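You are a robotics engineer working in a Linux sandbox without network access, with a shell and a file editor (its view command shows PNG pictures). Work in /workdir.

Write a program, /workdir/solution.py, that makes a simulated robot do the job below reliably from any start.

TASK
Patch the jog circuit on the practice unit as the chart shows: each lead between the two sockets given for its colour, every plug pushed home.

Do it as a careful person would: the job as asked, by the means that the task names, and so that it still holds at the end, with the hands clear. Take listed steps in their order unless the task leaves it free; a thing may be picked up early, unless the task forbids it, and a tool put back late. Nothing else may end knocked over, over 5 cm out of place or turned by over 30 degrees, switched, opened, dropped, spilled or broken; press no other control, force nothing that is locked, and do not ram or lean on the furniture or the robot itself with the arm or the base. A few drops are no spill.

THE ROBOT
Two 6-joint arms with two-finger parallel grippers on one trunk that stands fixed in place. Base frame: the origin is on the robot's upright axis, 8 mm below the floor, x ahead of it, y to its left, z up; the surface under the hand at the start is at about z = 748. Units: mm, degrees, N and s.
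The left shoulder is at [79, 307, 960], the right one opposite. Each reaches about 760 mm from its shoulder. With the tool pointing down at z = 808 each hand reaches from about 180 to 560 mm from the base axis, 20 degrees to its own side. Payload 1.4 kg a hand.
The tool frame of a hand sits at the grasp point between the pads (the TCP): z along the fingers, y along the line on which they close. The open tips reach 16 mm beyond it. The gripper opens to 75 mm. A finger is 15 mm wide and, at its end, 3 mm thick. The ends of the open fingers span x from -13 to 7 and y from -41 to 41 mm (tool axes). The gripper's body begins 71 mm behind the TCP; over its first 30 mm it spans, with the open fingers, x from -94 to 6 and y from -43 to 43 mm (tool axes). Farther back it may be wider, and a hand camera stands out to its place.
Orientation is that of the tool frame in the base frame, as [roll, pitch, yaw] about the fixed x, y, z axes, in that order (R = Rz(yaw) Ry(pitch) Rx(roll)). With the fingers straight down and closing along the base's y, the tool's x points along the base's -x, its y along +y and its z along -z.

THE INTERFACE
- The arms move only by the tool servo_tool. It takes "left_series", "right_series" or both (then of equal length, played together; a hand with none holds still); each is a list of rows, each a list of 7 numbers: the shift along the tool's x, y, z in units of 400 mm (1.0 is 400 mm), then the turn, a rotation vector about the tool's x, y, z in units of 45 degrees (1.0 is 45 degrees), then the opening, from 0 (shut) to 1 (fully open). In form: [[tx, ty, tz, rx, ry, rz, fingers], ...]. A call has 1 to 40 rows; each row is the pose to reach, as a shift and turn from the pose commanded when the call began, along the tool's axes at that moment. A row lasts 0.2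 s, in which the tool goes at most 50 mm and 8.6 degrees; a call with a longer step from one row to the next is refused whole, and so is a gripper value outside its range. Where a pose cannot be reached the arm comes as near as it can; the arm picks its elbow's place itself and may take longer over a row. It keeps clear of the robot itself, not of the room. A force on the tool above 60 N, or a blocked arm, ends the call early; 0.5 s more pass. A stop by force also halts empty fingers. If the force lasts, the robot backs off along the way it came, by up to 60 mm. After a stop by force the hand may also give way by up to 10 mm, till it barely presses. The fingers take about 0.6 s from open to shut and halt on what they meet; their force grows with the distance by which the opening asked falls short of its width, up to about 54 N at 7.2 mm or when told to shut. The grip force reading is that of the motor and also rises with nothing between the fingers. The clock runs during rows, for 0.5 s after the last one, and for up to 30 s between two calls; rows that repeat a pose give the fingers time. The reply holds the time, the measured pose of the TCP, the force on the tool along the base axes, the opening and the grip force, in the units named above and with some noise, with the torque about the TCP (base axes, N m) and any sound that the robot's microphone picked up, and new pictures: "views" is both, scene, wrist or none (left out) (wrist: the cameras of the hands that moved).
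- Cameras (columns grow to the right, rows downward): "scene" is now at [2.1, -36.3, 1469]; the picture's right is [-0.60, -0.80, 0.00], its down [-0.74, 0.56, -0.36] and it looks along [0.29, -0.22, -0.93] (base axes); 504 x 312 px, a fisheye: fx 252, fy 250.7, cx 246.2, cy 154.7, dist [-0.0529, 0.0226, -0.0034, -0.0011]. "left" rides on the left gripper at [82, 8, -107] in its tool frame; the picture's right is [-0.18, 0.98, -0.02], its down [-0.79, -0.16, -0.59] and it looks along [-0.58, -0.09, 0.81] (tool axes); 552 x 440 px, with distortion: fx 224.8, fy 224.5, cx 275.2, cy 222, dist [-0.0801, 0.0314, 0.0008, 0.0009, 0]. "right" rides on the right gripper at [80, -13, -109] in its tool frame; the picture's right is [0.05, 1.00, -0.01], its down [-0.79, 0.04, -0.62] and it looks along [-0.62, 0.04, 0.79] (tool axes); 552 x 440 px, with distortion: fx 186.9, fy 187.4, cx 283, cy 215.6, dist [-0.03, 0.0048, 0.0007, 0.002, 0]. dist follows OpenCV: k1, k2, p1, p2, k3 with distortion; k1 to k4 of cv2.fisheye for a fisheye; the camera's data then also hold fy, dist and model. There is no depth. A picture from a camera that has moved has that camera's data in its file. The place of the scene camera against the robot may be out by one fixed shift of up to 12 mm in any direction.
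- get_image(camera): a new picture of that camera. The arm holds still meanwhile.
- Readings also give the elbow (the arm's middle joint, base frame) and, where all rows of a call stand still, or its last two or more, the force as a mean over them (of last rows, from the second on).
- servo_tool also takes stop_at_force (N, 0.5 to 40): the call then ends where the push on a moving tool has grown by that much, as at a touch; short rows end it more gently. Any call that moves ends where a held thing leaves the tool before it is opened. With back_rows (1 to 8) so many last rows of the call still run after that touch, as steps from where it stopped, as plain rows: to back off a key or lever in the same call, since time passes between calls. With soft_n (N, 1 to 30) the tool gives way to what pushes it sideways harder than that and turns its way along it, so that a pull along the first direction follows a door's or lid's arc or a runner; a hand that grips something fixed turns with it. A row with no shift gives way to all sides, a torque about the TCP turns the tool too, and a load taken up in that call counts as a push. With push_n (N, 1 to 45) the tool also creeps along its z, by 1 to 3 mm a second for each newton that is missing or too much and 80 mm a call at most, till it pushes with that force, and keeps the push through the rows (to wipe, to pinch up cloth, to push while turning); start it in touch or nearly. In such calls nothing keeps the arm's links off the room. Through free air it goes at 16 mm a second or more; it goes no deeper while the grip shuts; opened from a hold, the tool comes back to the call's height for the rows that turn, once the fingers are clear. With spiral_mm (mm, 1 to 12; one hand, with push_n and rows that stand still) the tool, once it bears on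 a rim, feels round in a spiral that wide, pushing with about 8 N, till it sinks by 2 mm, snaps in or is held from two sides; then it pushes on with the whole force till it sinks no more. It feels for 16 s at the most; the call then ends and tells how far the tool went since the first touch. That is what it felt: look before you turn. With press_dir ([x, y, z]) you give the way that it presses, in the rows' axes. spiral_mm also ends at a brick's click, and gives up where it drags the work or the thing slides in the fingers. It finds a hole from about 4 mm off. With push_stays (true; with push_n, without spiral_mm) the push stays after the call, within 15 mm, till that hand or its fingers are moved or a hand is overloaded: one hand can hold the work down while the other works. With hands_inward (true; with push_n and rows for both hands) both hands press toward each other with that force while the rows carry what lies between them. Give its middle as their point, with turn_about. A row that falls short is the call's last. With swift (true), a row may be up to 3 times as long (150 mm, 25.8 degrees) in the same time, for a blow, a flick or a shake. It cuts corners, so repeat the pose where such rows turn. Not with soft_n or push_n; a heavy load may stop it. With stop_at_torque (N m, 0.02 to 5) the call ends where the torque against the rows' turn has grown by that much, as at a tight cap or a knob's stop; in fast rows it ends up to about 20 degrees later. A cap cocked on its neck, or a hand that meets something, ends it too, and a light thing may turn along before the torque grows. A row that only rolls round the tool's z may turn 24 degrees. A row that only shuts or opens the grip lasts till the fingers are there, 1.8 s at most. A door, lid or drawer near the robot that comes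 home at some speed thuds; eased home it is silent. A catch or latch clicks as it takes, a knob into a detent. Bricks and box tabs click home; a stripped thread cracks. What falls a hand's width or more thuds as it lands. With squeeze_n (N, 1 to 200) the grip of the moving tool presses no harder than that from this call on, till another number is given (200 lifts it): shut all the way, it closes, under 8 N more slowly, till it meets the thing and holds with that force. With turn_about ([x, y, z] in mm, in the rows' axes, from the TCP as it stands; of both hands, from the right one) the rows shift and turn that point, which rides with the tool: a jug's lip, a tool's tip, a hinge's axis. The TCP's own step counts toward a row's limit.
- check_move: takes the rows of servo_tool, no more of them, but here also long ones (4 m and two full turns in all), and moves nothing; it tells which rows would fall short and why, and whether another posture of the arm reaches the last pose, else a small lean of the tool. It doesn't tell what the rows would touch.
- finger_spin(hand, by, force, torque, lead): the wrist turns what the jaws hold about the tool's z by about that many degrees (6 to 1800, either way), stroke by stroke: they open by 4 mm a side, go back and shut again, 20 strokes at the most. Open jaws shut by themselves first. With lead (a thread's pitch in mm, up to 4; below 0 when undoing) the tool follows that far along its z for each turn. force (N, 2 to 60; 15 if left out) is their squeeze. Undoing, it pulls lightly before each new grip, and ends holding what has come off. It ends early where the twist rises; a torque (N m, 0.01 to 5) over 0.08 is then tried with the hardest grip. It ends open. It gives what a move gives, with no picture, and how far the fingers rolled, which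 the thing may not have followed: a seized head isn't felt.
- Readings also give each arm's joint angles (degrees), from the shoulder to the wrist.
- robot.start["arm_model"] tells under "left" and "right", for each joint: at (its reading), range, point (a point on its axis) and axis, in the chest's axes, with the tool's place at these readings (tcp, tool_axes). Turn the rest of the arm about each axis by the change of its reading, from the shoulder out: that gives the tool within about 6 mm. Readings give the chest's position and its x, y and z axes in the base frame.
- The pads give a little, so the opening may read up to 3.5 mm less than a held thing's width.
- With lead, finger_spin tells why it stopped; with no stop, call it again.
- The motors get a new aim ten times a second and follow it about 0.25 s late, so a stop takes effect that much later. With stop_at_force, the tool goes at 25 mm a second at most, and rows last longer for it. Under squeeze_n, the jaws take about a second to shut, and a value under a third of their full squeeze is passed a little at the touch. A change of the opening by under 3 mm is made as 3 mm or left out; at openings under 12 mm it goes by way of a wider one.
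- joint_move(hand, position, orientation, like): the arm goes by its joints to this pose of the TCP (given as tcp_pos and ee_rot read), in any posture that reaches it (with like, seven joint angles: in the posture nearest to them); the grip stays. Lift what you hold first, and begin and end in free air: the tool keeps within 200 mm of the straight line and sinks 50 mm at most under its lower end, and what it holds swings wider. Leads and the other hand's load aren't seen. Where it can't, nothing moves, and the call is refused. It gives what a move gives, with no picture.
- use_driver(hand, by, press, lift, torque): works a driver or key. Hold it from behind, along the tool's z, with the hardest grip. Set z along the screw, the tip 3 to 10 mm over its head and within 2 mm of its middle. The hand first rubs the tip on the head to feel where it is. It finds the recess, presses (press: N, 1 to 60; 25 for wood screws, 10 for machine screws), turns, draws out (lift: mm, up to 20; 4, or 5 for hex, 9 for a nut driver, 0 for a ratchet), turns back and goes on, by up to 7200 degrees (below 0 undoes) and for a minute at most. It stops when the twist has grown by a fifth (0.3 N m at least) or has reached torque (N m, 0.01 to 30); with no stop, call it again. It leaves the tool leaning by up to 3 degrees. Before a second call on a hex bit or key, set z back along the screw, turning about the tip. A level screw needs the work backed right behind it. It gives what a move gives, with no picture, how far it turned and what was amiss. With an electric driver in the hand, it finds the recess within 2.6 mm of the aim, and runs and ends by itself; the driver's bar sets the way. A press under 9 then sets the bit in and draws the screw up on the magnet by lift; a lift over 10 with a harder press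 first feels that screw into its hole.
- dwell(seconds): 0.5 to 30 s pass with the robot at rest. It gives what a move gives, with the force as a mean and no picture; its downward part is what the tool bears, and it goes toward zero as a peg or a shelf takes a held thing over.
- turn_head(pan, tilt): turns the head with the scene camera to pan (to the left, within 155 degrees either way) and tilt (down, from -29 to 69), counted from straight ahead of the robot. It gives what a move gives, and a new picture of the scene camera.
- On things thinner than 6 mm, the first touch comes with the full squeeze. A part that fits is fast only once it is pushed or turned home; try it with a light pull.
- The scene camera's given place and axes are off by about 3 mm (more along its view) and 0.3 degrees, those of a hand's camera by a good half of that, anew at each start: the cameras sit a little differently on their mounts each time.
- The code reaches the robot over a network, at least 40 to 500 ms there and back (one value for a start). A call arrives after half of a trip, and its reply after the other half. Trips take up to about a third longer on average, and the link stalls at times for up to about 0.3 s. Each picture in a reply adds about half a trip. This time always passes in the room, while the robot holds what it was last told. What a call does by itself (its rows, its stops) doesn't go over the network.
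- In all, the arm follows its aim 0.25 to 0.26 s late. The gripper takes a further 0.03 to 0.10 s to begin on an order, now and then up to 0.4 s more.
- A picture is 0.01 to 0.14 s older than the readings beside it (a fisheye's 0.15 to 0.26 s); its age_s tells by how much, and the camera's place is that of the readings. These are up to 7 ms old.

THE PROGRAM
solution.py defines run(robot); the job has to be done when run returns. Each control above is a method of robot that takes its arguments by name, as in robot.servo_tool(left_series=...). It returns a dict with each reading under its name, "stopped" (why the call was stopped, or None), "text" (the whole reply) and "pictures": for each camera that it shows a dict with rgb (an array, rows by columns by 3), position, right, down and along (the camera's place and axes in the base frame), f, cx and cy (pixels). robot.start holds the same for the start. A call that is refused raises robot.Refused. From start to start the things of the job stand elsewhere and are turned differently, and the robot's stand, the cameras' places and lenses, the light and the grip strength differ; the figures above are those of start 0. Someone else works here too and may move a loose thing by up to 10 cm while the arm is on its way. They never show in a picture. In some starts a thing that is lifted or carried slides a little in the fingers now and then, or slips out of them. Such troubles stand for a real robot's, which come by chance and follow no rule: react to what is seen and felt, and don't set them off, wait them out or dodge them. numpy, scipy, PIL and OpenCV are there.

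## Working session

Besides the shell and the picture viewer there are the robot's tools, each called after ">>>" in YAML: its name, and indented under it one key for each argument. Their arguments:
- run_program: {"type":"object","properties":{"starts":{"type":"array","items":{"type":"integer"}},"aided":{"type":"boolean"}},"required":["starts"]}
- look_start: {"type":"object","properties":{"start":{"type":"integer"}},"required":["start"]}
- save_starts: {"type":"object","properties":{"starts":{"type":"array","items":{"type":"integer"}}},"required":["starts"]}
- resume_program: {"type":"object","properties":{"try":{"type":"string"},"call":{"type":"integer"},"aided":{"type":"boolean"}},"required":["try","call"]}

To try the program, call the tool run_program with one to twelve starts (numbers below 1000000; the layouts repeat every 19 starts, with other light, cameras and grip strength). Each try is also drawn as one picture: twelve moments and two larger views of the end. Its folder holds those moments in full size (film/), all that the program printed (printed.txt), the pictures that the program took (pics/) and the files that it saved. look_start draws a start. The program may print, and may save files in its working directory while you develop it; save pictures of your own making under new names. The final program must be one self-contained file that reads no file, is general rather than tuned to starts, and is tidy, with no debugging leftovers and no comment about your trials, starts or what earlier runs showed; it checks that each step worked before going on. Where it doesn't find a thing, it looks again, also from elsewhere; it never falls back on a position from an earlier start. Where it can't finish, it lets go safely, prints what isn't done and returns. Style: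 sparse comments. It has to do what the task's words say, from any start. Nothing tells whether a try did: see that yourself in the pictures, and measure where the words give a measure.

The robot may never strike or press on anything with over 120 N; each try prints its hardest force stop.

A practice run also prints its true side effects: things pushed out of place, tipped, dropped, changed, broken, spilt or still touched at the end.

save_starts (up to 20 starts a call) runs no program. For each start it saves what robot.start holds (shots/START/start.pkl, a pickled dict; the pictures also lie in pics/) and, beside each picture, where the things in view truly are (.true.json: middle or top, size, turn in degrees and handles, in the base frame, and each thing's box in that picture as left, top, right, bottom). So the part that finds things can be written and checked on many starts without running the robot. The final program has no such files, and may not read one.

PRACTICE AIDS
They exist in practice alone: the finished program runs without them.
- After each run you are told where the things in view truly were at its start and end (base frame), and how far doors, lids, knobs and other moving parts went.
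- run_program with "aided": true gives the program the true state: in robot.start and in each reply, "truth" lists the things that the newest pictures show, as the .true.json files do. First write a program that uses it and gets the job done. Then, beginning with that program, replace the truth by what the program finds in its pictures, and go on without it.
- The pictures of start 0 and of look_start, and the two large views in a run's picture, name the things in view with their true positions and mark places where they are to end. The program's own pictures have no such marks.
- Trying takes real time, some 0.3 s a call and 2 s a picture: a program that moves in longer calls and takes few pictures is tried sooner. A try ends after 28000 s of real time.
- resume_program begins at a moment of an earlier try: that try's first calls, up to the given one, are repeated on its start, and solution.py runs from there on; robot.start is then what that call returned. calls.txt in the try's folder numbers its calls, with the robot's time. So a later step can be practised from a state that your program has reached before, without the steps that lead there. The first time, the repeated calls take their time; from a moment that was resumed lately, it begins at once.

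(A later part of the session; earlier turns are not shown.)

```bash
cd /workdir; ls; wc -l src/*; cat src/10_base.py src/15_dev.py src/20_face.py
```

```text
ba_poses.pkl
build.py
devtail.py
e1.py
e2.py
e3.py
e4.py
e5.py
ed.py
faceT.npy
face_ba.py
lay.py
lettering.txt
lg.py
mont.py
pics
prof.py
rp.py
runs
shots
sm.py
sol.py
solution.py
src
start0
t1.py
t10.py
t11.py
t12.py
t13.py
t14.py
t15.py
t2.py
t3.py
t4.py
t5.py
t6.py
t7.py
t8.py
t9.py
u.py
v
views8.pkl
  176 src/10_base.py
   13 src/15_dev.py
  118 src/20_face.py
  141 src/25_plug.py
   31 src/27_chart.py
  128 src/30_arm.py
  133 src/40_cell.py
  157 src/45_mover.py
  105 src/50_plan.py
  164 src/55_hands.py
  167 src/60_job.py
 1333 total
"""Patch the jog circuit: read the chart, then plug each lead into its two sockets."""
import base64
import itertools
import zlib

import cv2
import numpy as np
from scipy import ndimage
from scipy.optimize import least_squares
from scipy.spatial.transform import Rotation

SIDES = ("left", "right")
HUES = {"red": 355, "yellow": 50, "green": 145, "blue": 222}
UP = np.array([0.0, 0.0, 1.0])

# The unit and the plugs, in lengths where the socket pitch is 40; their true scale is measured.
# Unit frame: origin under the middle of the socket face, x into the unit, y to the left, z up.
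SOCKETS = np.array([[0.0, 180 - 40 * k, 54.5] for k in range(10)])
UNIT_HALF, UNIT_DEPTH, UNIT_HEIGHT = 208.0, 126.0, 96.0
CONTROLS = np.array([[38, -180, 96], [110, 135, 128]])
DOT_ROW = 345.0
STROKE = 13.3
BARREL_RADIUS, BARREL_HALF, RELIEF_END, PIN_END = 6.35, 18.0, -31.0, 32.0
# The words printed on the face: a 400 x 81 bitmap whose top row is 90.5 above the bench.
LETTERING = (
@LETTERING@
)

# The slab that bears the arms, in the base frame.
SLAB = np.array([[-100, -435, 778], [173, 435, 850]])
# The hand in tool axes; a finger's y counts outward from its pad.
FINGERTIP = np.array([7.0, 0.0, 16.0])
FINGER_PARTS = [
    np.array([[x, y, z] for x, t, z in part for y in (0, t)], float) for part in (
        [(7, 3, 16), (-8, 3, 16), (7, 7, 2), (-21, 7, 2)],
        [(7, 7, 2), (-21, 7, 2), (4, 20, -25), (-45, 20, -25)],
        [(4, 20, -25), (-45, 20, -25), (0, 31, -52), (-94, 31, -52), (0, 31, -71), (-94, 31, -71)])]


class Trouble(Exception):
    """A step did not work out."""


def frame(position=(0, 0, 0), rotation=None):
    T = np.eye(4)
    T[:3, 3] = position
    if rotation is not None:
        T[:3, :3] = rotation
    return T


def turn(vector):
    return cv2.Rodrigues(np.radians(np.asarray(vector, float)))[0]


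def turn_vector(rotation):
    return Rotation.from_matrix(rotation).as_rotvec(degrees=True)


def nudge(step):
    return frame(step[:3], turn(step[3:]))


def difference(A, B):
    """The step, in A's axes, that leads from frame A to frame B."""
    D = np.linalg.inv(A) @ B
    return np.r_[D[:3, 3], turn_vector(D[:3, :3])]


def apply(T, points):
    return np.asarray(points, float) @ T[:3, :3].T + T[:3, 3]


def unapply(T, points):
    return (np.asarray(points, float) - T[:3, 3]) @ T[:3, :3]


def shifted(T, shift):
    return frame(T[:3, 3] + shift, T[:3, :3])


def apart(A, B):
    return float(np.linalg.norm((A - B)[:3, 3]))


def heading(yaw, pitch=0.0):
    """Axes whose x points along the given yaw, raised by pitch."""
    return turn([0, 0, yaw]) @ turn([0, -pitch, 0])


def hand_axes(yaw, tilt):
    """Fingers down, swung forward by tilt; the camera trails behind the yaw direction."""
    return heading(yaw, tilt) @ np.diag([-1.0, 1.0, -1.0])


def yaw_of(vector):
    return float(np.degrees(np.arctan2(vector[1], vector[0])))


def wrap(angle):
    return (angle + 180) % 360 - 180


def corners(low, high):
    return np.array(list(itertools.product(*zip(low, high))), float)


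def disc(radius):
    return cv2.getStructuringElement(cv2.MORPH_ELLIPSE, (2 * int(radius) + 1,) * 2)


def skin(parts):
    """Points spread along the edges and diagonals of convex parts."""
    points = np.concatenate([np.linspace(a, b, 5) for part in parts for a, b in itertools.combinations(part, 2)])
    return np.unique(points.round(1), axis=0)


FINGER_SKIN, HAND_SKIN = skin(FINGER_PARTS), skin([corners([-94, -45, -101], [6, 45, -71])])


def finger_parts(width):
    return [(part + [0, width / 2, 0]) * [1, side, 1] for part in FINGER_PARTS for side in (-1, 1)]


class View:
    """A picture with its lens and its pose."""

    def __init__(self, picture):
        self.rgb = np.asarray(picture["rgb"], np.float32)
        self.grey = self.rgb.mean(-1)
        u, _, v = np.linalg.svd(np.array([picture["right"], picture["down"], picture["along"]], float).T)
        self.pose = frame(picture["position"], u @ v)
        self.focal = np.array([picture["f"], picture.get("fy", picture["f"])], float)
        self.centre = np.array([picture["cx"], picture["cy"]], float)
        self.dist = np.r_[picture.get("dist", []), np.zeros(5)][:5]
        self.fisheye = picture.get("model") == "fisheye"
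        self.clear = np.zeros(self.grey.shape, np.uint8)
        self.clear[2:-2, 2:-2] = 1
        self.open = self.clear

    def lens(self, points):
        x, y, z = np.moveaxis(points, -1, 0)
        d = self.dist
        if self.fisheye:
            r = np.hypot(x, y) + 1e-9
            t = np.arctan2(r, z)
            k = t * np.polyval([d[3], d[2], d[1], d[0], 1], t * t) / r
            return np.stack([x * k, y * k], -1) * self.focal + self.centre
        z = np.maximum(z, 1e-3)
        x, y = x / z, y / z
        r = x * x + y * y
        k = 1 + d[0] * r + d[1] * r * r + d[4] * r ** 3
        bent = np.stack([x * k + 2 * d[2] * x * y + d[3] * (r + 2 * x * x),
                         y * k + 2 * d[3] * x * y + d[2] * (r + 2 * y * y)], -1)
        valid = (r < 4.5) & (1 + 3 * d[0] * r + 5 * d[1] * r * r > 0.2)
        return np.where(valid[..., None], bent * self.focal + self.centre, -999.0)

    def pixels(self, points):
        return self.lens(unapply(self.pose, points))

    def sample(self, points, *images):
        """The given images at the places where a grid of base points appears."""
        at = self.pixels(points).astype(np.float32)
        return [cv2.remap(image, at, None, cv2.INTER_LINEAR) for image in images]

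    def cover(self, solids, margin=0):
        """The pixels on which the given convex solids appear."""
        mask = np.zeros(self.grey.shape, np.uint8)
        for solid in solids:
            at = self.pixels(solid)
            at = at[at[:, 0] > -900]
            if len(at) > 2:
                cv2.fillConvexPoly(mask, cv2.convexHull((at * 8).astype(np.int32)), 1, shift=3)
        return cv2.dilate(mask, disc(margin)) > 0


NOW = [0, 0, None, None, None]  # DEV
np.set_printoptions(precision=1, suppress=True, linewidth=200)  # DEV
def dbg(*a):  # DEV
    print('[%d %.0fs]' % (NOW[0], NOW[1]), *[round(float(x), 2) if isinstance(x, (float, np.floating)) else x for x in a], file=NOW[3], flush=True)  # DEV
def pp(P):  # DEV
    return np.r_[P[:3, 3], yaw_of(P[:3, 0]), np.degrees(np.arcsin(P[2, 0]))]  # DEV
def err(colour, P):  # DEV
    for t in NOW[2] or []:  # DEV
        if t['name'] == 'practice unit': NOW[4] = frame([*t['centre'][:2], t['foot_top_z'][0]], heading(t['yaw'] + 90)) @ frame([-t['size'][1] / 2, 0, 0])  # DEV
    T = [t for t in NOW[2] or [] if t['name'] == colour + ' practice plug']  # DEV
    if not T or NOW[4] is None: return 'err -'  # DEV
    E = [np.r_[apply(P, [6.7, 0, 0]) - unapply(NOW[4], t['centre']), (yaw_of(P[:3, 0]) - t['yaw'] + yaw_of(NOW[4][:3, 0])) % 180 - 90, t['tilt'] - 90] for t in T]  # DEV
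    return 'err %s' % min(E, key=lambda e: np.linalg.norm(e[:3])).round().astype(int)  # DEV
class Face:
    """Finds a camera's pose from the sockets and words on the unit's face."""
    MARGIN = 50

    def __init__(self):
        m = self.MARGIN
        words = np.unpackbits(np.frombuffer(zlib.decompress(base64.b64decode(LETTERING)), np.uint8))
        y, z = np.meshgrid(199.5 + m - np.arange(400 + 2 * m), 90.5 + m - np.arange(81 + 2 * m))
        self.grid = np.stack([0 * y, y, z], -1)
        reach = np.min([np.hypot(y - s[1], z - s[2]) for s in SOCKETS], 0)
        ink = np.pad(words.reshape(81, 400), m) + np.clip(9.8 - reach, 0, 1)
        self.image = (1 - 0.8 * ink).astype(np.float32)
        self.patches = [(m + top, m + bottom, m + 40 * k + inset, m + 40 * k + 40 - inset)
                        for top, bottom, inset in ((1, 22, 4), (23, 50, 6), (59, 81, 1)) for k in range(10)]

    def flatten(self, view, camera):
        """The picture laid onto the face, for a camera pose in the unit's frame and lengths."""
        at = view.lens(unapply(camera, self.grid)).astype(np.float32)
        return (cv2.remap(view.grey, at, None, cv2.INTER_CUBIC),
                cv2.remap(view.clear, at, None, cv2.INTER_NEAREST), at)

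    def blurred(self, at, top, bottom, left, right):
        row, col = (top + bottom) // 2, (left + right) // 2
        steps = np.array([at[row, col + 1] - at[row, col], at[row + 1, col] - at[row, col]])
        spread = np.clip(0.7 * np.linalg.norm(np.linalg.pinv(steps), axis=0), 0.5, 6)
        piece = cv2.GaussianBlur(self.image[top - 12:bottom + 12, left - 12:right + 12], (0, 0),
                                 sigmaX=float(spread[0]), sigmaY=float(spread[1]))
        return piece[12:-12, 12:-12]

    def slide(self, view, camera, reach):
        """Shifts the camera along the face to where the whole print fits best."""
        m = self.MARGIN
        flat, clear, at = self.flatten(view, camera)
        paper = cv2.blur(cv2.morphologyEx(cv2.blur(flat, (3, 3)), cv2.MORPH_CLOSE, disc(12)), (5, 5))
        ink = np.clip(flat / (paper + 2), 0.3, 1)
        weight = clear.astype(np.float32)
        ink = (ink - cv2.blur(ink * weight, (25, 25)) / (cv2.blur(weight, (25, 25)) + 1e-3)) * weight
        model = cv2.GaussianBlur(self.image, (0, 0), 3.0 if view.fisheye else 1.5)
        model = (model - cv2.blur(model, (25, 25)))[m:-m, m:-m]
        edge = m - reach
        match = cv2.matchTemplate(cv2.GaussianBlur(ink, (0, 0), 1.2)[edge:-edge, edge:-edge], model,
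                                  cv2.TM_CCORR_NORMED)
        _, score, _, (col, row) = cv2.minMaxLoc(np.nan_to_num(match))
        return shifted(camera, [0, col - reach, row - reach]), score

    def matches(self, view, camera, reach):
        flat, clear, at = self.flatten(view, camera)
        points, seen = [], []
        for top, bottom, left, right in self.patches:
            free = np.flatnonzero(clear[top:bottom, left:right].all(0))
            if len(free) < 20 or free[-1] - free[0] >= len(free):
                continue
            left, right = left + free[0], left + free[-1] + 1
            match = cv2.matchTemplate(flat[top - reach:bottom + reach, left - reach:right + reach],
                                      self.blurred(at, top, bottom, left, right), cv2.TM_CCOEFF_NORMED)
            _, score, _, (col, row) = cv2.minMaxLoc(match)
            if score < 0.78 or min(row, col) == 0 or max(row, col) == 2 * reach:
                continue
            fine = [(a - c) / (2 * (a + c - 2 * b) - 1e-9)
                    for a, b, c in (match[row, col - 1:col + 2], match[row - 1:row + 2, col])]
            point = self.grid[(top + bottom) // 2, (left + right) // 2]
            points.append(point - [0.4 * (abs(point[2] - SOCKETS[0, 2]) < 5), 0, 0])
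            seen.append(point - [0, col + fine[0] - reach, row + fine[1] - reach])
        points, seen = np.reshape(points, (-1, 3)), np.reshape(seen, (-1, 3))
        return points, view.lens(unapply(camera, seen))

    def locate(self, view, camera, needed):
        """The refined camera pose and its covariance, or None if too little of the face shows."""
        if camera[0, 3] > -40:
            return None
        loose = np.array([15, 15, 15, 4, 4, 4])
        for patch_reach in (7, 4, 2):
            points, seen = self.matches(view, camera, patch_reach)
            if len(points) < 6:
                return None

            def misfit(step):
                return np.r_[(view.lens(unapply(camera @ nudge(step), points)) - seen).ravel() / 0.2, step / loose]

            fit = least_squares(misfit, np.zeros(6), loss="soft_l1", x_scale=loose)
            fit = least_squares(misfit, fit.x, loss="cauchy", f_scale=2, x_scale=loose)
            camera = camera @ nudge(fit.x)
        good = np.hypot(*fit.fun[:-6].reshape(-1, 2).T) < 4
        words = abs(points[:, 2] - SOCKETS[0, 2]) > 5
        if good.sum() < needed or good.mean() < 0.6 or (good & words).sum() < 4:
            return None
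        self.last = (int(good.sum()), len(good), float(np.sqrt(np.mean(fit.fun[:-6] ** 2)) * .2))  # DEV
        return camera, np.linalg.inv(fit.jac.T @ fit.jac + np.diag(1.0 / loose ** 2))

    def search(self, view, bench):
        """A score, and the unit's frame and scale, from its row of sockets in a head picture."""
        x, y = np.meshgrid(np.arange(60.0, 860, 2), np.arange(-840.0, 840, 2), indexing="ij")
        grey, = view.sample(np.stack([x, y, 0 * x + bench + SOCKETS[0, 2]], -1), view.grey)
        dark = cv2.GaussianBlur(np.log(grey + 20), (0, 0), 7) - cv2.GaussianBlur(np.log(grey + 20), (0, 0), 2)
        spots = np.argwhere((dark == ndimage.maximum_filter(dark, 5)) & (dark > 0.05))
        rows = (spots[:, None] - spots[None]) * 2
        length = np.linalg.norm(rows, axis=-1)
        first, last = np.nonzero((length > 295) & (length < 410) & (rows[..., 1] > 0))
        if not len(first):
            return 0.0, None
        along = np.linspace(spots[first], spots[last], 19).round().astype(int)
        beat = dark[along[..., 0], along[..., 1]]
        beat = np.sort(np.minimum(beat[:-1:2], beat[2::2]) - beat[1::2], 0)[1:7].mean(0)
        best = (0.0, None)
        for k in np.argsort(-beat)[:25]:
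            middle = (spots[first[k]] + spots[last[k]]) + [x[0, 0], y[0, 0]]
            scale = length[first[k], last[k]] / 360
            unit = frame([*middle, bench], heading(yaw_of(rows[first[k], last[k]]) - 90))
            camera = np.linalg.inv(unit) @ view.pose
            camera[:3, 3] /= scale
            if camera[0, 3] < -150:
                slid, score = self.slide(view, camera, 48)
                if score > best[0]:
                    best = (score, (unit @ frame([0, (camera - slid)[1, 3] * scale, 0]), scale))
        dbg('search score', best[0])  # DEV
        return best
```

```bash
cd /workdir; cat src/25_plug.py src/27_chart.py src/30_arm.py
```

```text
def outline_distance(outline, pixels):
    """Signed distance of pixels from the convex hull of some picture points."""
    hull = outline[cv2.convexHull(outline.astype(np.float32), returnPoints=False).ravel()]
    edges = np.roll(hull, -1, 0) - hull
    normals = edges[:, ::-1] * [1, -1] / (np.linalg.norm(edges, axis=1, keepdims=True) + 1e-9)
    return (pixels @ normals.T - (hull * normals).sum(1)).max(1)


def soft_inside(distance, blur):
    return 1 / (1 + np.exp(np.clip(distance / blur, -30, 30)))


def fingertip_offset(view, backdrop, width, side):
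    """How many pixels a fingertip lies from where it is expected, or None if it isn't seen cleanly."""
    wedge = np.array([[7, .3, 16], [7, 2.9, 16], [-8, .3, 16], [7, 7, -6], [-29, 0, -6], [-29, 7, -6]])
    outline = view.pixels(apply(view.tool, (wedge + [0, width / 2, 0]) * [1, side, 1]))
    guess = np.array([0, 0, 1.5, 50])
    for reach in (12, 8):
        cols, rows = np.meshgrid(np.arange(-reach, reach + 1), np.arange(3 - reach, reach + 1))
        pixels = np.c_[cols.ravel(), rows.ravel()] + (outline[:2].mean(0) + guess[:2]).round().astype(int)
        grey, behind = (picture.grey[pixels[:, 1], pixels[:, 0]] for picture in (view, backdrop))

        def misfit(x):
            return behind + (x[3] - behind) * soft_inside(outline_distance(outline + x[:2], pixels), x[2]) - grey

        fit = least_squares(misfit, guess, bounds=([-12, -12, 0.3, 0], [12, 12, 2, 120]), x_scale=[1, 1, 1, 10])
        guess = fit.x
    dbg('tip', guess, 100 * fit.fun.std() / (behind.mean() - guess[3]))  # DEV
    return guess[:2] if fit.fun.std() < 0.12 * (behind.mean() - guess[3]) else None


def ring(x, radius):
    angles = np.linspace(0, 2 * np.pi, 16, endpoint=False)
    return np.c_[np.full(16, x), radius * np.cos(angles), radius * np.sin(angles)]


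# Plug frame: origin in the middle of the barrel, x toward the pin.
BARREL = np.r_[ring(BARREL_HALF, BARREL_RADIUS), ring(-11, BARREL_RADIUS + 0.2), ring(-BARREL_HALF, 5.6)]
RELIEF = np.r_[ring(0, 4.5), ring(-BARREL_HALF, 4.0), ring(RELIEF_END, 2.3)]
CORD = np.r_[ring(0, 1.8), ring(RELIEF_END - 22, 1.8)]


def colour_maps(view, bench_colour):
    """For each lead colour, how much of it each pixel has beyond the bench's own colour."""
    relative = (view.rgb + 6) / (bench_colour + 6).astype(np.float32)
    hue, saturation, _ = np.moveaxis(cv2.cvtColor(cv2.GaussianBlur(relative, (0, 0), 0.7), cv2.COLOR_RGB2HSV), -1, 0)
    strength = np.ptp(relative, axis=-1) / np.sqrt(relative.max(-1) + 0.1)
    maps = {}
    for colour, centre in HUES.items():
        gate = np.clip(((34 if colour in ("red", "yellow") else 44) - abs(wrap(hue - centre))) / 10, 0, 1)
        gain = {"green": 1.6, "blue": 1.1}.get(colour, 1.0)
        vivid = cv2.dilate(((gate > 0.5) & (saturation * gain ** 0.5 > 0.38)).astype(np.uint8), disc(2))
        maps[colour] = gain * strength * gate * np.maximum(vivid, np.clip((saturation - 0.15) / 0.25, 0, 1))
    return maps


class Outline:
    """Compares a plug pose with the coloured pixels around it in one picture."""

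    def __init__(self, view, colour, plug, scale, margin=5.0):
        self.view, self.scale = view, scale
        solids = [apply(plug, part * scale) for part in (BARREL, RELIEF)]
        self.zoom = view.focal[0] / max(unapply(view.pose, plug[:3, 3])[2], 40)
        near = view.cover(solids, max(3, margin * self.zoom))
        rows, cols = np.nonzero(near & (view.open > 0) & (view.vivid < view.colours[colour] + 0.25))
        self.pixels = np.c_[cols, rows].astype(float)
        inside, = view.sample(solids[0][None], np.ones_like(view.grey))
        self.visible = len(rows) / max(near.sum(), 1) * inside.min()
        amount = view.colours[colour][rows, cols]
        level = max(np.percentile(amount, 85), 0.25) if len(rows) else 1
        level = np.clip(cv2.dilate(view.colours[colour], disc(3))[rows, cols], 0.45 * level, level)
        self.seen = np.clip((amount / level - 0.15) / 0.7, 0, 1)

    def drawn(self, plug, blur=0.45):
        return soft_inside(np.min([outline_distance(self.view.pixels(apply(plug, part * self.scale)), self.pixels)
                                   for part in (BARREL, RELIEF, CORD)], 0), blur)

    def misfit(self, plug, blur=0.45):
        return self.drawn(plug, blur) - self.seen

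    def overlap(self, plug):
        drawn = self.drawn(plug)
        return np.minimum(drawn, self.seen).sum() / max(np.maximum(drawn, self.seen).sum(), 1)


def moved_plug(plug, step):
    """The plug shifted along its own axes, then turned by a yaw and a pitch."""
    return plug @ frame(step[:3], heading(step[3], step[4]))


def fit_plug(views, colour, plug, scale, doubt):
    """Fits a plug to the pictures, each of its five freedoms held by its doubt; gives pose and overlap."""
    step, doubt = np.zeros(5), np.array(doubt, float)
    for margin, blur in ((7, 1.2), (4, 0.45)):
        outlines = [Outline(view, colour, moved_plug(plug, step), scale, margin) for view in views]
        outlines = [outline for outline in outlines if len(outline.seen) > 40]
        if not outlines:
            return plug, 0.0

        def misfit(x):
            return np.concatenate([*(o.misfit(moved_plug(plug, x), blur) / 0.6 for o in outlines), x / doubt])

        step = least_squares(misfit, step, x_scale=[1, 1, 1, 3, 3], max_nfev=15, ftol=1e-4).x
    return moved_plug(plug, step), min(o.overlap(moved_plug(plug, step)) for o in outlines)


def plug_kernel(yaw, scale):
    x, y = np.meshgrid(np.arange(-48.0, 49, 2), np.arange(-48.0, 49, 2), indexing="ij")
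    along, across, _ = np.moveaxis(np.stack([x, y, 0 * x], -1) @ heading(yaw) / scale, -1, 0)
    zones = [(1.0, (abs(along) < 16) & (abs(across) < 5.5)),
             (-0.9, (abs(along) < 26) & (abs(abs(across) - 17) < 4)),
             (-0.4, (abs(along - 36) < 6) & (abs(across) < 7)),
             (-0.3, (abs(along + 38) < 8) & (abs(abs(across) - 9) < 3)),
             (0.3, (abs(along + 33) < 9) & (abs(across) < 2.5))]
    return sum(weight * zone / zone.sum() for weight, zone in zones).astype(np.float32)


def find_plugs(view, colour, scale, low=(-260, -440), high=(210, 440), height=0):
    """The plugs of one colour that lie loose in an area, with how well each fits; the best first."""
    x, y = np.meshgrid(np.arange(low[0], high[0], 2.0), np.arange(low[1], high[1], 2.0), indexing="ij")
    grid = np.stack([x, y, 0 * x + height + BARREL_RADIUS * scale], -1)
    amount, = view.sample(grid, np.clip(view.colours[colour] * view.loose / 0.25 - 0.4, 0, 1).astype(np.float32))
    cloth = cv2.dilate(cv2.erode((amount > 0.4).astype(np.uint8), disc(9)), disc(17)) > 0
    yaws = np.arange(0, 360, 15)
    scores = np.array([cv2.filter2D(amount, -1, plug_kernel(yaw, scale)) for yaw in yaws])
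    rays = view.pose[:3, 3] - grid
    steep = rays[..., 2] > 0.4 * np.linalg.norm(rays, axis=-1)
    best = scores.max(0) * (steep & ~cloth & ((x < 15) | (abs(y) > UNIT_HALF * scale - 15)))
    peaks = np.argwhere((best == ndimage.maximum_filter(best, 13)) & (best > 0.5))
    found = []
    for i, j in sorted(peaks, key=lambda peak: -best[tuple(peak)])[:5]:
        fits = [fit_plug([view], colour, frame(grid[i, j], heading(yaws[scores[:, i, j].argmax()] + flip)), scale,
                         [10, 10, 0.1, 20, 0.3]) for flip in (0, 180)]
        plug, overlap = max(fits, key=lambda fit: fit[1])
        overlap -= max(0, 0.85 - Outline(view, colour, plug, scale).visible) / 2
        view.note = getattr(view, 'note', []) + [(plug, best[i, j], fits[0][1], fits[1][1], overlap)]  # DEV
        if overlap > 0.6 and all(apart(plug, other) > 11 for other, _ in found):
            found.append((plug, overlap))
    return sorted(found, key=lambda fit: -fit[1])


def read_chart(view):
    """The sockets for each colour, from the chart's row of ten dots, and that row's frame; or None."""
    y, z = np.meshgrid(np.arange(400.0, -400, -1.5), np.arange(190.0, -30, -1.5))
    grid = np.stack([240 + 0.6 * z, y, z], -1)
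    rgb, clear = view.sample(grid, view.rgb, view.open)
    paper = cv2.blur(cv2.morphologyEx(cv2.blur(rgb, (3, 3)), cv2.MORPH_CLOSE, disc(11)), (5, 5))
    tinted = cv2.GaussianBlur((rgb + 4) / (paper + 4), (0, 0), 1)
    ink = cv2.GaussianBlur(cv2.morphologyEx((1 - tinted.min(-1)) * clear, cv2.MORPH_OPEN, disc(2)), (0, 0), 2.5)
    spots = np.nonzero((ink == ndimage.maximum_filter(ink, 9)) & (ink > 0.22))
    eye = view.pose[:3, 3]
    rays = grid[spots] - eye
    rays /= np.linalg.norm(rays, axis=1, keepdims=True)
    hue, saturation, _ = cv2.cvtColor(cv2.blur(tinted, (3, 3)), cv2.COLOR_RGB2HSV)[spots].T
    names = [min(HUES, key=lambda name: abs(wrap(h - HUES[name]))) if s > 0.27 else None
             for h, s in zip(hue, saturation)]
    best = (0.008, None)
    for first, last in itertools.permutations(grid[spots] - eye, 2):
        _, across, rise = first - last
        if not 230 < across < 500 or abs(rise) > 0.25 * across:
            continue
        for skew in np.linspace(-0.12, 0.12, 13):
            row = np.linspace(first * (1 + skew), last * (1 - skew), 10)
            misses = np.linalg.norm(row[:, None] / np.linalg.norm(row, axis=1)[:, None, None] - rays, axis=-1)
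            wiring = {name: [k for k, spot in enumerate(misses.argmin(1)) if names[spot] == name] for name in HUES}
            if misses.min(1).max() < best[0] and all(len(pair) == 2 for pair in wiring.values()):
                row *= DOT_ROW / np.linalg.norm(row[0] - row[-1])
                best = (misses.min(1).max(), (wiring, frame(eye + row.mean(0), heading(yaw_of(row[0] - row[-1]) - 90))))
                view.note = (1000 * best[0], 100 * ink[spots][misses.argmin(1)].min(), 100 * saturation[misses.argmin(1)], len(rays))  # DEV
    return best[1]


class Arm:
    """One arm's kinematics, and how its true pose differs from its readings."""
    JOINTS = [0, 1, 3, 4, 5, 6]
    # Joint offsets, sag per N m, then shift and turn of the camera on its bracket.
    DOUBT = np.array([1, 1, 1, 2, 2, 2, .001, .12, .12, .8, .8, .001, 2, 2, 2, .2, .2, .2])
    STIFFNESS = np.array([200, 200, 200, 15, 15, 10])

    def __init__(self, side, start):
        self.side = side
        model = start["arm_model"][side]
        chest = frame(start["chest position"], np.array(start["chest axes"], float).T)
        self.rest = np.array(model["at"])[self.JOINTS]
        self.range = np.array(model["range"])[self.JOINTS]
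        self.points = apply(chest, np.array(model["point"])[self.JOINTS])
        axes = np.array(model["axis"])[self.JOINTS] @ chest[:3, :3].T
        self.axes = axes / np.linalg.norm(axes, axis=1, keepdims=True)
        self.tool = chest @ frame(model["tcp"], Rotation.from_matrix(np.array(model["tool_axes"]).T).as_matrix())
        tool, p, axes = self.chain([0, 0, 90, 0, 90, 0])
        wrist = np.r_[p[4, :2], p[5, 2]]
        self.base = np.r_[p[0, :2], p[1, 2]]
        self.wrist = unapply(tool, wrist)
        self.links = [np.linalg.norm(b - a) for a, b in zip([self.base, *p[1:4]], [*p[1:4], wrist])]
        self.crank = np.arctan2(p[3, 2] - p[2, 2], p[3, 0] - p[2, 0])
        self.signs = np.sign([axes[0, 2], axes[4, 2], axes[5, 0]])
        self.errors, self.site = np.zeros(len(self.DOUBT)), np.eye(4)
        self.take_readings(start)
        self.command = self.read
        self.opening = 30
        self.bracket = np.linalg.inv(self.read) @ View(start["pictures"][side]).pose

    def take_readings(self, reply):
        rotation = Rotation.from_euler("xyz", reply[self.side + "_ee_rot"], degrees=True).as_matrix()
        self.read = frame(reply[self.side + "_tcp_pos"], rotation)
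        self.width = reply[self.side + "_grip_width"]
        self.force = np.array(reply.get(self.side + "_mean force", reply[self.side + "_contact_force"]), float)

    def chain(self, angles):
        """The tool frame, and a point on and the direction of each joint's axis."""
        T, points, axes = np.eye(4), [], []
        for point, axis, angle in zip(self.points, self.axes, np.asarray(angles) - self.rest):
            points.append(apply(T, point))
            axes.append(T[:3, :3] @ axis)
            R = turn(axis * angle)
            T = T @ frame(point - R @ point, R)
        return T @ self.tool, np.array(points), np.array(axes)

    def solve(self, T):
        offset, upper, fore, hand = self.links
        wrist = apply(T, self.wrist) - self.base
        swing = np.arctan2(wrist[1], wrist[0])
        x, _, z = (turn([0, 0, -np.degrees(swing)]) @ T[:3, :3]).T
        dip = np.arctan2(-z[2], z[0])
        out = np.hypot(wrist[0], wrist[1]) - offset - hand * np.cos(dip)
        high = wrist[2] + hand * np.sin(dip)
        bend = np.arccos(np.clip((out ** 2 + high ** 2 - upper ** 2 - fore ** 2) / (2 * upper * fore), -1, 1))
        lean = np.arctan2(out, high) - np.arctan2(fore * np.sin(bend), upper + fore * np.cos(bend))
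        elbow = bend + self.crank
        unrolled = -np.array([np.sin(dip), 0, np.cos(dip)])
        roll = np.arctan2(np.linalg.det([unrolled, x, z]), unrolled @ x)
        return np.degrees([self.signs[0] * swing, lean, elbow, dip - lean - elbow + np.pi / 2,
                           np.pi / 2 + self.signs[1] * np.arcsin(np.clip(z[1], -1, 1)), self.signs[2] * roll])

    def joints(self, T):
        angles = self.solve(self.site @ T)
        return angles - self.slack(angles, self.errors)

    def leeway(self, T):
        """How many degrees the tightest joint has left at this pose."""
        angles = self.joints(T)
        return min((angles - self.range[:, 0]).min(), (self.range[:, 1] - angles).min(), angles[2] - 25)

    def slack(self, angles, errors):
        tool, p, axes = self.chain(angles)
        centres = np.array([p[1], (p[1] + p[2]) / 2, (p[2] + p[3]) / 2, (p[3] + p[4]) / 2, p[5],
                            apply(tool, [-40, 0, -70])])
        weights = np.array([0, 14, 10, 4.5, 4, 7]) / 1000
        levers = np.array([weights[i:] @ (centres[i:] - p[i]) for i in range(6)])
        return errors[:6] + errors[6:12] * (levers[:, 0] * axes[:, 1] - levers[:, 1] * axes[:, 0])

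    def corrected(self, read, errors):
        angles = self.solve(read)
        return read @ np.linalg.inv(self.chain(angles)[0]) @ self.chain(angles + self.slack(angles, errors))[0]

    def true(self, read):
        """Where the hand is, in the unit's frame, at a given reading."""
        return np.linalg.inv(self.site) @ self.corrected(read, self.errors)

    def reading_for(self, T):
        read = self.site @ T
        for _ in range(3):
            read = read @ np.linalg.inv(self.true(read)) @ T
        return read

    def loaded(self, read, point, force):
        """The command under which the soft joints stay at a pose while a point of the tool exerts a force."""
        angles = self.solve(read)
        tool, p, axes = self.chain(angles)
        torques = (axes * np.cross(apply(tool, point) - p, force)).sum(1) / 1000
        return read @ np.linalg.inv(tool) @ self.chain(angles + np.degrees(torques / self.STIFFNESS))[0]

    def between(self, A, B):
        """Poses from A to B: the hand goes straight and turns the way its joints can."""
        a, b = self.solve(self.site @ A), self.solve(self.site @ B)
        count = int(max(np.linalg.norm((B - A)[:3, 3]) / 25, abs(b - a).max() / 7)) + 1
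        poses = [frame((A + (B - A) * part)[:3, 3], self.site[:3, :3].T @ self.chain(a + (b - a) * part)[0][:3, :3])
                 for part in np.arange(1, count) / count]
        return [*poses, B]

    def balls(self, T, opening):
        """Balls that stand for forearm, wrist, camera and hand, and where the readings then put the base."""
        tool, p, _ = self.chain(self.joints(T))
        base = T @ np.linalg.inv(tool)
        p, camera = apply(base, p), apply(self.bracket, [0, 0, -3])
        hand = np.r_[np.linspace([-44, 0, -105], self.wrist, 3), np.linspace(camera, [10, 0, -105], 4), HAND_SKIN,
                     FINGER_SKIN + [0, opening / 2, 0], (FINGER_SKIN + [0, opening / 2, 0]) * [1, -1, 1]]
        motor = p[4] + 0.8 * (p[4] - apply(T, self.wrist))
        centres = np.r_[np.linspace(p[2], p[3], 5), [motor], apply(T, hand)]
        return centres, np.pad([45, 38, 38, 38, 45, 40, 36, 36, 42, 14, 6, 6, 6], (0, len(centres) - 13)), base

    def mount(self, errors):
        return frame(self.bracket[:3, 3] + errors[12:15], turn(errors[15:18]) @ self.bracket[:3, :3])

    def place(self, view, camera=None):
        """Sets where a view and its hand were: as given, or else by the readings."""
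        view.pose = self.true(view.read) @ self.mount(self.errors) if camera is None else camera
        view.tool = view.pose @ np.linalg.inv(self.mount(self.errors))
```

```bash
cd /workdir; cat src/40_cell.py src/45_mover.py
```

```text
class Cell:
    """Keeps the unit's place and the arms' errors up to date; poses are in the unit's frame."""
    # The unit's x, y, z, yaw and scale, as far as the head's picture tells them.
    UNIT_DOUBT = np.array([20, 20, 14, 2.5, 0.035])

    def __init__(self, robot):
        self.robot = robot
        self.face = Face()
        self.arms = {side: Arm(side, robot.start) for side in SIDES}
        self.slots = {side: 5 + k * len(Arm.DOUBT) + np.arange(len(Arm.DOUBT)) for k, side in enumerate(SIDES)}
        self.believe(np.r_[0, 0, 742, 0, 1, np.zeros(2 * len(Arm.DOUBT))])
        self.doubt = np.diag(np.r_[self.UNIT_DOUBT, Arm.DOUBT, Arm.DOUBT] ** 2)
        self.bench_colour = {}
        self.filled = {}
        self.dice = np.random.default_rng(0)

    def believe(self, state):
        self.state, self.scale, self.unit = state, state[4], frame(state[:3], heading(state[3]))
        for side, slots in self.slots.items():
            self.arms[side].errors, self.arms[side].site = state[slots], self.unit

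    def seat(self, socket):
        """The pose of a plug that is home in this socket."""
        return frame((SOCKETS[socket] - [BARREL_HALF, 0, 0]) * self.scale)

    def linearise(self, arm, misfit, state):
        base = misfit(state)
        slope = np.zeros((len(base), len(state)))
        for i in [*range(5), *self.slots[arm.side]]:
            slope[:, i] = (misfit(state + 1e-3 * (np.arange(len(state)) == i)) - base) / 1e-3
        return base, slope

    def learn(self, arm, misfit, noise, limit):
        """An iterated Kalman step toward misfit(state) = 0, unless that is more surprising than the limit."""
        state = self.state
        for _ in range(2):
            base, slope = self.linearise(arm, misfit, state)
            base = base + slope @ (self.state - state)
            weight = np.linalg.inv(slope @ self.doubt @ slope.T + noise)
            gain = self.doubt @ slope.T @ weight
            state = self.state - gain @ base
        self.last_surprise = (base, base @ weight @ base)  # DEV
        if base @ weight @ base > limit:
            return False
        keep = np.eye(len(state)) - gain @ slope
        self.doubt = keep @ self.doubt @ keep.T + gain @ noise @ gain.T
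        self.believe(state)
        return True

    def sight_tips(self, arm, view, backdrop):
        """Learns how the camera sits from the fingertips, against a picture in which they stood elsewhere."""
        offsets = [fingertip_offset(view, backdrop, arm.width, side) for side in (-1, 1)]
        if any(offset is None for offset in offsets):
            return False
        tips = np.array([[7, side * (arm.width / 2 + 1.5), 14] for side in (-1, 1)])
        seen = view.pixels(apply(view.tool, tips)) + offsets

        def misfit(state):
            return (view.lens(unapply(arm.mount(state[self.slots[arm.side]]), tips)) - seen).ravel()

        return self.learn(arm, misfit, np.eye(4) * 0.4 ** 2, 40)

    def sight_face(self, arm, view, strained):
        """The camera's pose as the face shows it, or None; a free arm's errors are learnt from it."""
        def camera(state):
            errors, unit = state[self.slots[arm.side]], frame(state[:3], heading(state[3]))
            T = np.linalg.inv(unit) @ arm.corrected(view.read, errors) @ arm.mount(errors)
            return frame(T[:3, 3] / state[4], T[:3, :3])

        expected = camera(self.state)
        shown, = view.sample(SOCKETS[None] * self.scale, view.clear)
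        if expected[0, 3] > -50 or shown.sum() < 2:
            return None
        _, slope = self.linearise(arm, lambda state: difference(expected, camera(state)), self.state)
        spread = slope @ self.doubt @ slope.T
        found = self.face.locate(view, expected, 6) if np.trace(spread) < 25 else None
        if found is None:
            steps = self.dice.multivariate_normal(np.zeros(6), spread / 2 + np.diag([16, 16, 16, 1, 1, 1]), 24)
            tries = sorted((self.face.slide(view, expected @ nudge(step), 48) for step in [np.zeros(6), *steps]),
                           key=lambda slid: -slid[1])
            for slid, score in tries[:3]:
                found = found or (self.face.locate(view, slid, 11) if score > 0.3 else None)
        if found is None:
            dbg('face none', expected[:3, 3])  # DEV
            return None
        seen, noise = found
        play = np.diag([0.7, 0.7, 0.7, 0.25, 0.25, 0.25]) ** 2

        def misfit(state):
            return difference(seen, camera(state))

        if not strained and not self.learn(arm, misfit, noise + play, 45):
            dbg('SURPRISE', *self.last_surprise, self.face.last)  # DEV
            if np.trace(noise[:3, :3]) > 9:
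                return None
            self.doubt[[0, 1, 3], [0, 1, 3]] += [100, 100, 9]
            self.learn(arm, misfit, noise + 4 * play, np.inf)
        if not strained: dbg('face', arm.side, self.face.last[:2], *self.last_surprise, self.state[:4], 1000 * self.scale)  # DEV
        seen = seen @ nudge(noise @ np.linalg.inv(noise + (25 if strained else 4) * play) @ misfit(self.state))
        return frame(seen[:3, 3] * self.scale, seen[:3, :3])

    def look(self, arm, reply=None, strained=False):
        """A picture from a hand, placed as exactly as what it shows allows."""
        if reply is None or arm.side not in reply["pictures"]:
            reply = self.robot.get_image(camera=arm.side)
        view = View(reply["pictures"][arm.side])
        view.read = view.pose @ np.linalg.inv(arm.bracket)
        arm.place(view)
        hand = [apply(view.tool, part) for part in (*finger_parts(arm.width), corners([-98, -45, -95], [4, 45, -56]))]
        view.open = view.clear * ~view.cover(hand)
        view.clear = view.clear * ~view.cover(hand, 2)
        self.tint(view, arm.side)
        view.clear[cv2.dilate(view.vivid, disc(1)) > 0.3] = 0
        seen = self.sight_face(arm, view, strained)
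        view.anchored = seen is not None
        arm.place(view, seen)
        return view

    def tint(self, view, camera):
        x, y = np.meshgrid(np.arange(-110.0, -15, 4), np.arange(-220.0, 220, 4))
        rgb, clear = view.sample(np.stack([x, y, 0 * x], -1), view.rgb, view.clear)
        if clear.mean() > 0.25:
            self.bench_colour[camera] = np.median(rgb[clear > 0], 0)
        view.colours = colour_maps(view, self.bench_colour.get(camera, np.percentile(view.rgb, 75, axis=(0, 1))))
        view.vivid = np.max(list(view.colours.values()), 0)

    def loose_plugs(self, view, colour, **where):
        fixed = [apply(self.seat(socket), np.r_[BARREL, RELIEF] * self.scale)
                 for socket in self.filled if self.filled[socket] == colour]
        view.loose = view.open * ~view.cover([corners(*CONTROLS) * self.scale, *fixed], 3)
        return find_plugs(view, colour, self.scale, **where)


class Mover(Cell):
    """Moves the hands about the bench without touching what stands there."""

    def __init__(self, robot):
        super().__init__(robot)
        self.chart = (np.eye(4), [150, -320, -50], [450, 320, 290])
        self.parked = set()

    def call(self, name, **arguments):
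        reply = getattr(self.robot, name)(**arguments)
        for arm in self.arms.values():
            arm.take_readings(reply)
        return reply

    def play(self, arm, poses, views):
        rows = [[*(difference(arm.command, pose) / [400, 400, 400, 45, 45, 45]).tolist(), arm.opening / 75]
                for pose in poses]
        reply = self.call("servo_tool", **{arm.side + "_series": rows}, views=views)
        reply["short"] = bool(reply["stopped"]) or "out of reach" in reply["text"]
        arm.command = arm.read if reply["short"] else poses[-1]
        extra = [l for l in reply['text'].split('\n') if not l.startswith(('left_', 'right_', 'chest', 'head', 'time', 'stops so')) and 'joints allow' not in l]  # DEV
        if extra: dbg('REPLY', extra)  # DEV
        return reply

    def command(self, arm, targets, speed, rest=0, views="none"):
        """Sends the hand through poses given as its readings would show them."""
        poses = [arm.command]
        for target in targets:
            start = poses[-1]
            step = difference(start, target)
            count = int(max(np.linalg.norm(step[:3]) / (speed / 5), np.linalg.norm(step[3:]) / 7.4)) + 1
            poses += [start @ nudge(step * k / count) for k in range(1, count + 1)]
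        poses = poses[1:] + poses[-1:] * rest
        while True:
            count = next((k for k, pose in enumerate(poses)
                          if k == 40 or np.linalg.norm(difference(arm.command, pose)[3:]) > 100), len(poses))
            reply = self.play(arm, poses[:count], views if count == len(poses) else "none")
            poses = poses[count:]
            if not poses or reply["short"]:
                return reply

    def move(self, arm, *targets, speed=200, rest=0, views="none"):
        """Takes the hand through the given true poses."""
        reply = self.command(arm, [arm.reading_for(target) for target in targets], speed, rest, views)
        if reply["short"]:
            raise Trouble("the %s hand did not get where it should" % arm.side)
        return reply

    def grip(self, arm, opening, views="none"):
        arm.opening = opening
        return self.play(arm, [arm.command] * 2, views)

    def obstacles(self):
        """Boxes to keep clear of, each as a frame with its low and high corner."""
        s = self.scale
        return [(np.eye(4), [0, -UNIT_HALF * s, -50], np.array([UNIT_DEPTH, UNIT_HALF, UNIT_HEIGHT]) * s),
                (np.eye(4), *CONTROLS * s), self.chart,
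                *((self.seat(socket), [RELIEF_END * s, -6, -6], [20, 6, 6]) for socket in self.filled)]

    def nuisances(self):
        """Boxes whose places are less sure: the slab, and the cords that stick out from the sockets."""
        droop = frame([RELIEF_END * self.scale, 0, 0], heading(0, 14))
        return [(np.linalg.inv(self.unit), *SLAB),
                *((self.seat(socket) @ droop, [-90, -2, -2], [0, 2, 2]) for socket in self.filled)]

    def clearance(self, arm, T, opening, boxes, load=None):
        centres, radii, base = arm.balls(T, opening)
        gaps = [(centres[:, 2] - radii)[radii > 0].min() - 24]
        if load is not None:
            centres, radii = np.r_[centres, apply(T, load)], np.r_[radii, np.full(len(load), 3)]
        for box, low, high in [(base, *SLAB), *boxes]:
            beyond = np.maximum(low - unapply(box, centres), unapply(box, centres) - high)
            gaps.append((np.linalg.norm(beyond.clip(0), axis=1) + beyond.max(1).clip(None, 0) - radii).min())
        return min(gaps)

    def route(self, arm, goal, load=None):
        """The lowest way to the goal that keeps clear of things."""
        start, boxes, opening = arm.true(arm.command), self.obstacles() + self.nuisances(), max(arm.opening, arm.width)
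        ends = [(T[:3, 3], self.clearance(arm, T, opening, boxes, load) - 1) for T in (start, goal)]

        def room(T):
            wanted = min(22, *(gap + 0.15 * max(np.linalg.norm(T[:3, 3] - end) - 60, 0) for end, gap in ends))
            return min(self.clearance(arm, T, opening, boxes, load) - wanted, 5 * (arm.leeway(T) - 1))

        def over(T, height, back, tilt):
            outward = (T[:3, 3] - unapply(self.unit, arm.base)) * [1, 1, 0]
            easy = hand_axes(yaw_of(T[:3, 1]) - 90, 10) if tilt else T[:3, :3]
            high = T[:3, 3] + UP * max(0, height - T[2, 3])
            return frame(high - back * outward / np.linalg.norm(outward), easy)

        best = (-12, None)
        for tilt, back, height in itertools.product((False, True), (0, 40, -40), (0, 75, 100, 130, 175, 230, 300)):
            stops = [start, over(start, height, 0, False), over(start, height, back, tilt),
                     over(goal, height, back, tilt), over(goal, height, 0, False), goal]
            if tilt:
                stops[1], stops[4] = over(start, min(height, 70), 0, False), over(goal, min(height, 70), 0, False)
            poses = [T for a, b in zip(stops, stops[1:]) if not np.allclose(a, b) for T in arm.between(a, b)]
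            worst = 0
            for T in poses[:-1]:
                worst = min(worst, room(T))
                if worst < best[0]:
                    break
            if worst == 0:
                return poses or [goal]
            if worst > best[0]:
                best = (worst, poses)
        dbg('ROUTE tight', best[0])  # DEV
        if best[1] is None:
            raise Trouble("the %s hand has no clear way" % arm.side)
        return best[1]

    def home(self, arm):
        sign = np.sign(arm.base[1])
        place = [*(arm.base[:2] + [170, 170 * sign]), self.unit[2, 3] + 260]
        return np.linalg.inv(self.unit) @ frame(place, hand_axes(45 * sign, 10))

    def park(self, arm):
        if arm.side not in self.parked:
            self.move(arm, *self.route(arm, self.home(arm)), speed=240)
            self.parked.add(arm.side)

    def travel(self, arm, goal, load=None):
        """Takes one hand to the goal with the other out of its way, and looks from there."""
        for other in self.arms.values():
            if other is not arm:
                self.park(other)
        self.parked.discard(arm.side)
        return self.look(arm, self.move(arm, *self.route(arm, goal, load), rest=1, views="wrist"))

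    def vantage(self, point, distance, tilts, arms, yaw=0):
        """The handiest arm and pose whose camera shows a point beside the fingers, or None."""
        boxes, best = self.obstacles(), (np.inf, None)
        for arm, tilt, swing, far in itertools.product(arms, tilts, (0, -20, 20, -45, 45, -75, 75), (1, 1.25)):
            cost = abs(swing) + abs(tilt - tilts[0]) + 100 * far + 35 * (arm.side in self.parked)
            T = frame(point, hand_axes(yaw + swing, tilt)) @ frame(
                -apply(arm.bracket, np.array([0, -0.35, 0.94]) * distance * far))
            if cost < best[0] and arm.leeway(T) > 8 and self.clearance(arm, T, 40, boxes) > 30:
                best = (cost, (arm, T))
        return best[1]

    def head_view(self, pan, tilt):
        self.call("turn_head", pan=pan, tilt=tilt)
        return View(self.robot.get_image(camera="scene")["pictures"]["scene"])

    def find_unit(self):
        best = (0.6, None)
        for pan, tilt in ((0, 52), (35, 52), (-35, 52), (15, 62), (-15, 42), (65, 55), (-65, 55)):
            best = max(best, self.face.search(self.head_view(pan, tilt), self.state[2]), key=lambda found: found[0])
            if best[0] > 0.8:
                break
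        if best[1] is None:
            raise Trouble("the practice unit was not found")
        unit, scale = best[1]
        self.believe(np.r_[unit[:3, 3], yaw_of(unit[:3, 0]), scale, self.state[5:]])
        dbg('unit', self.state[:4], self.scale)  # DEV
```

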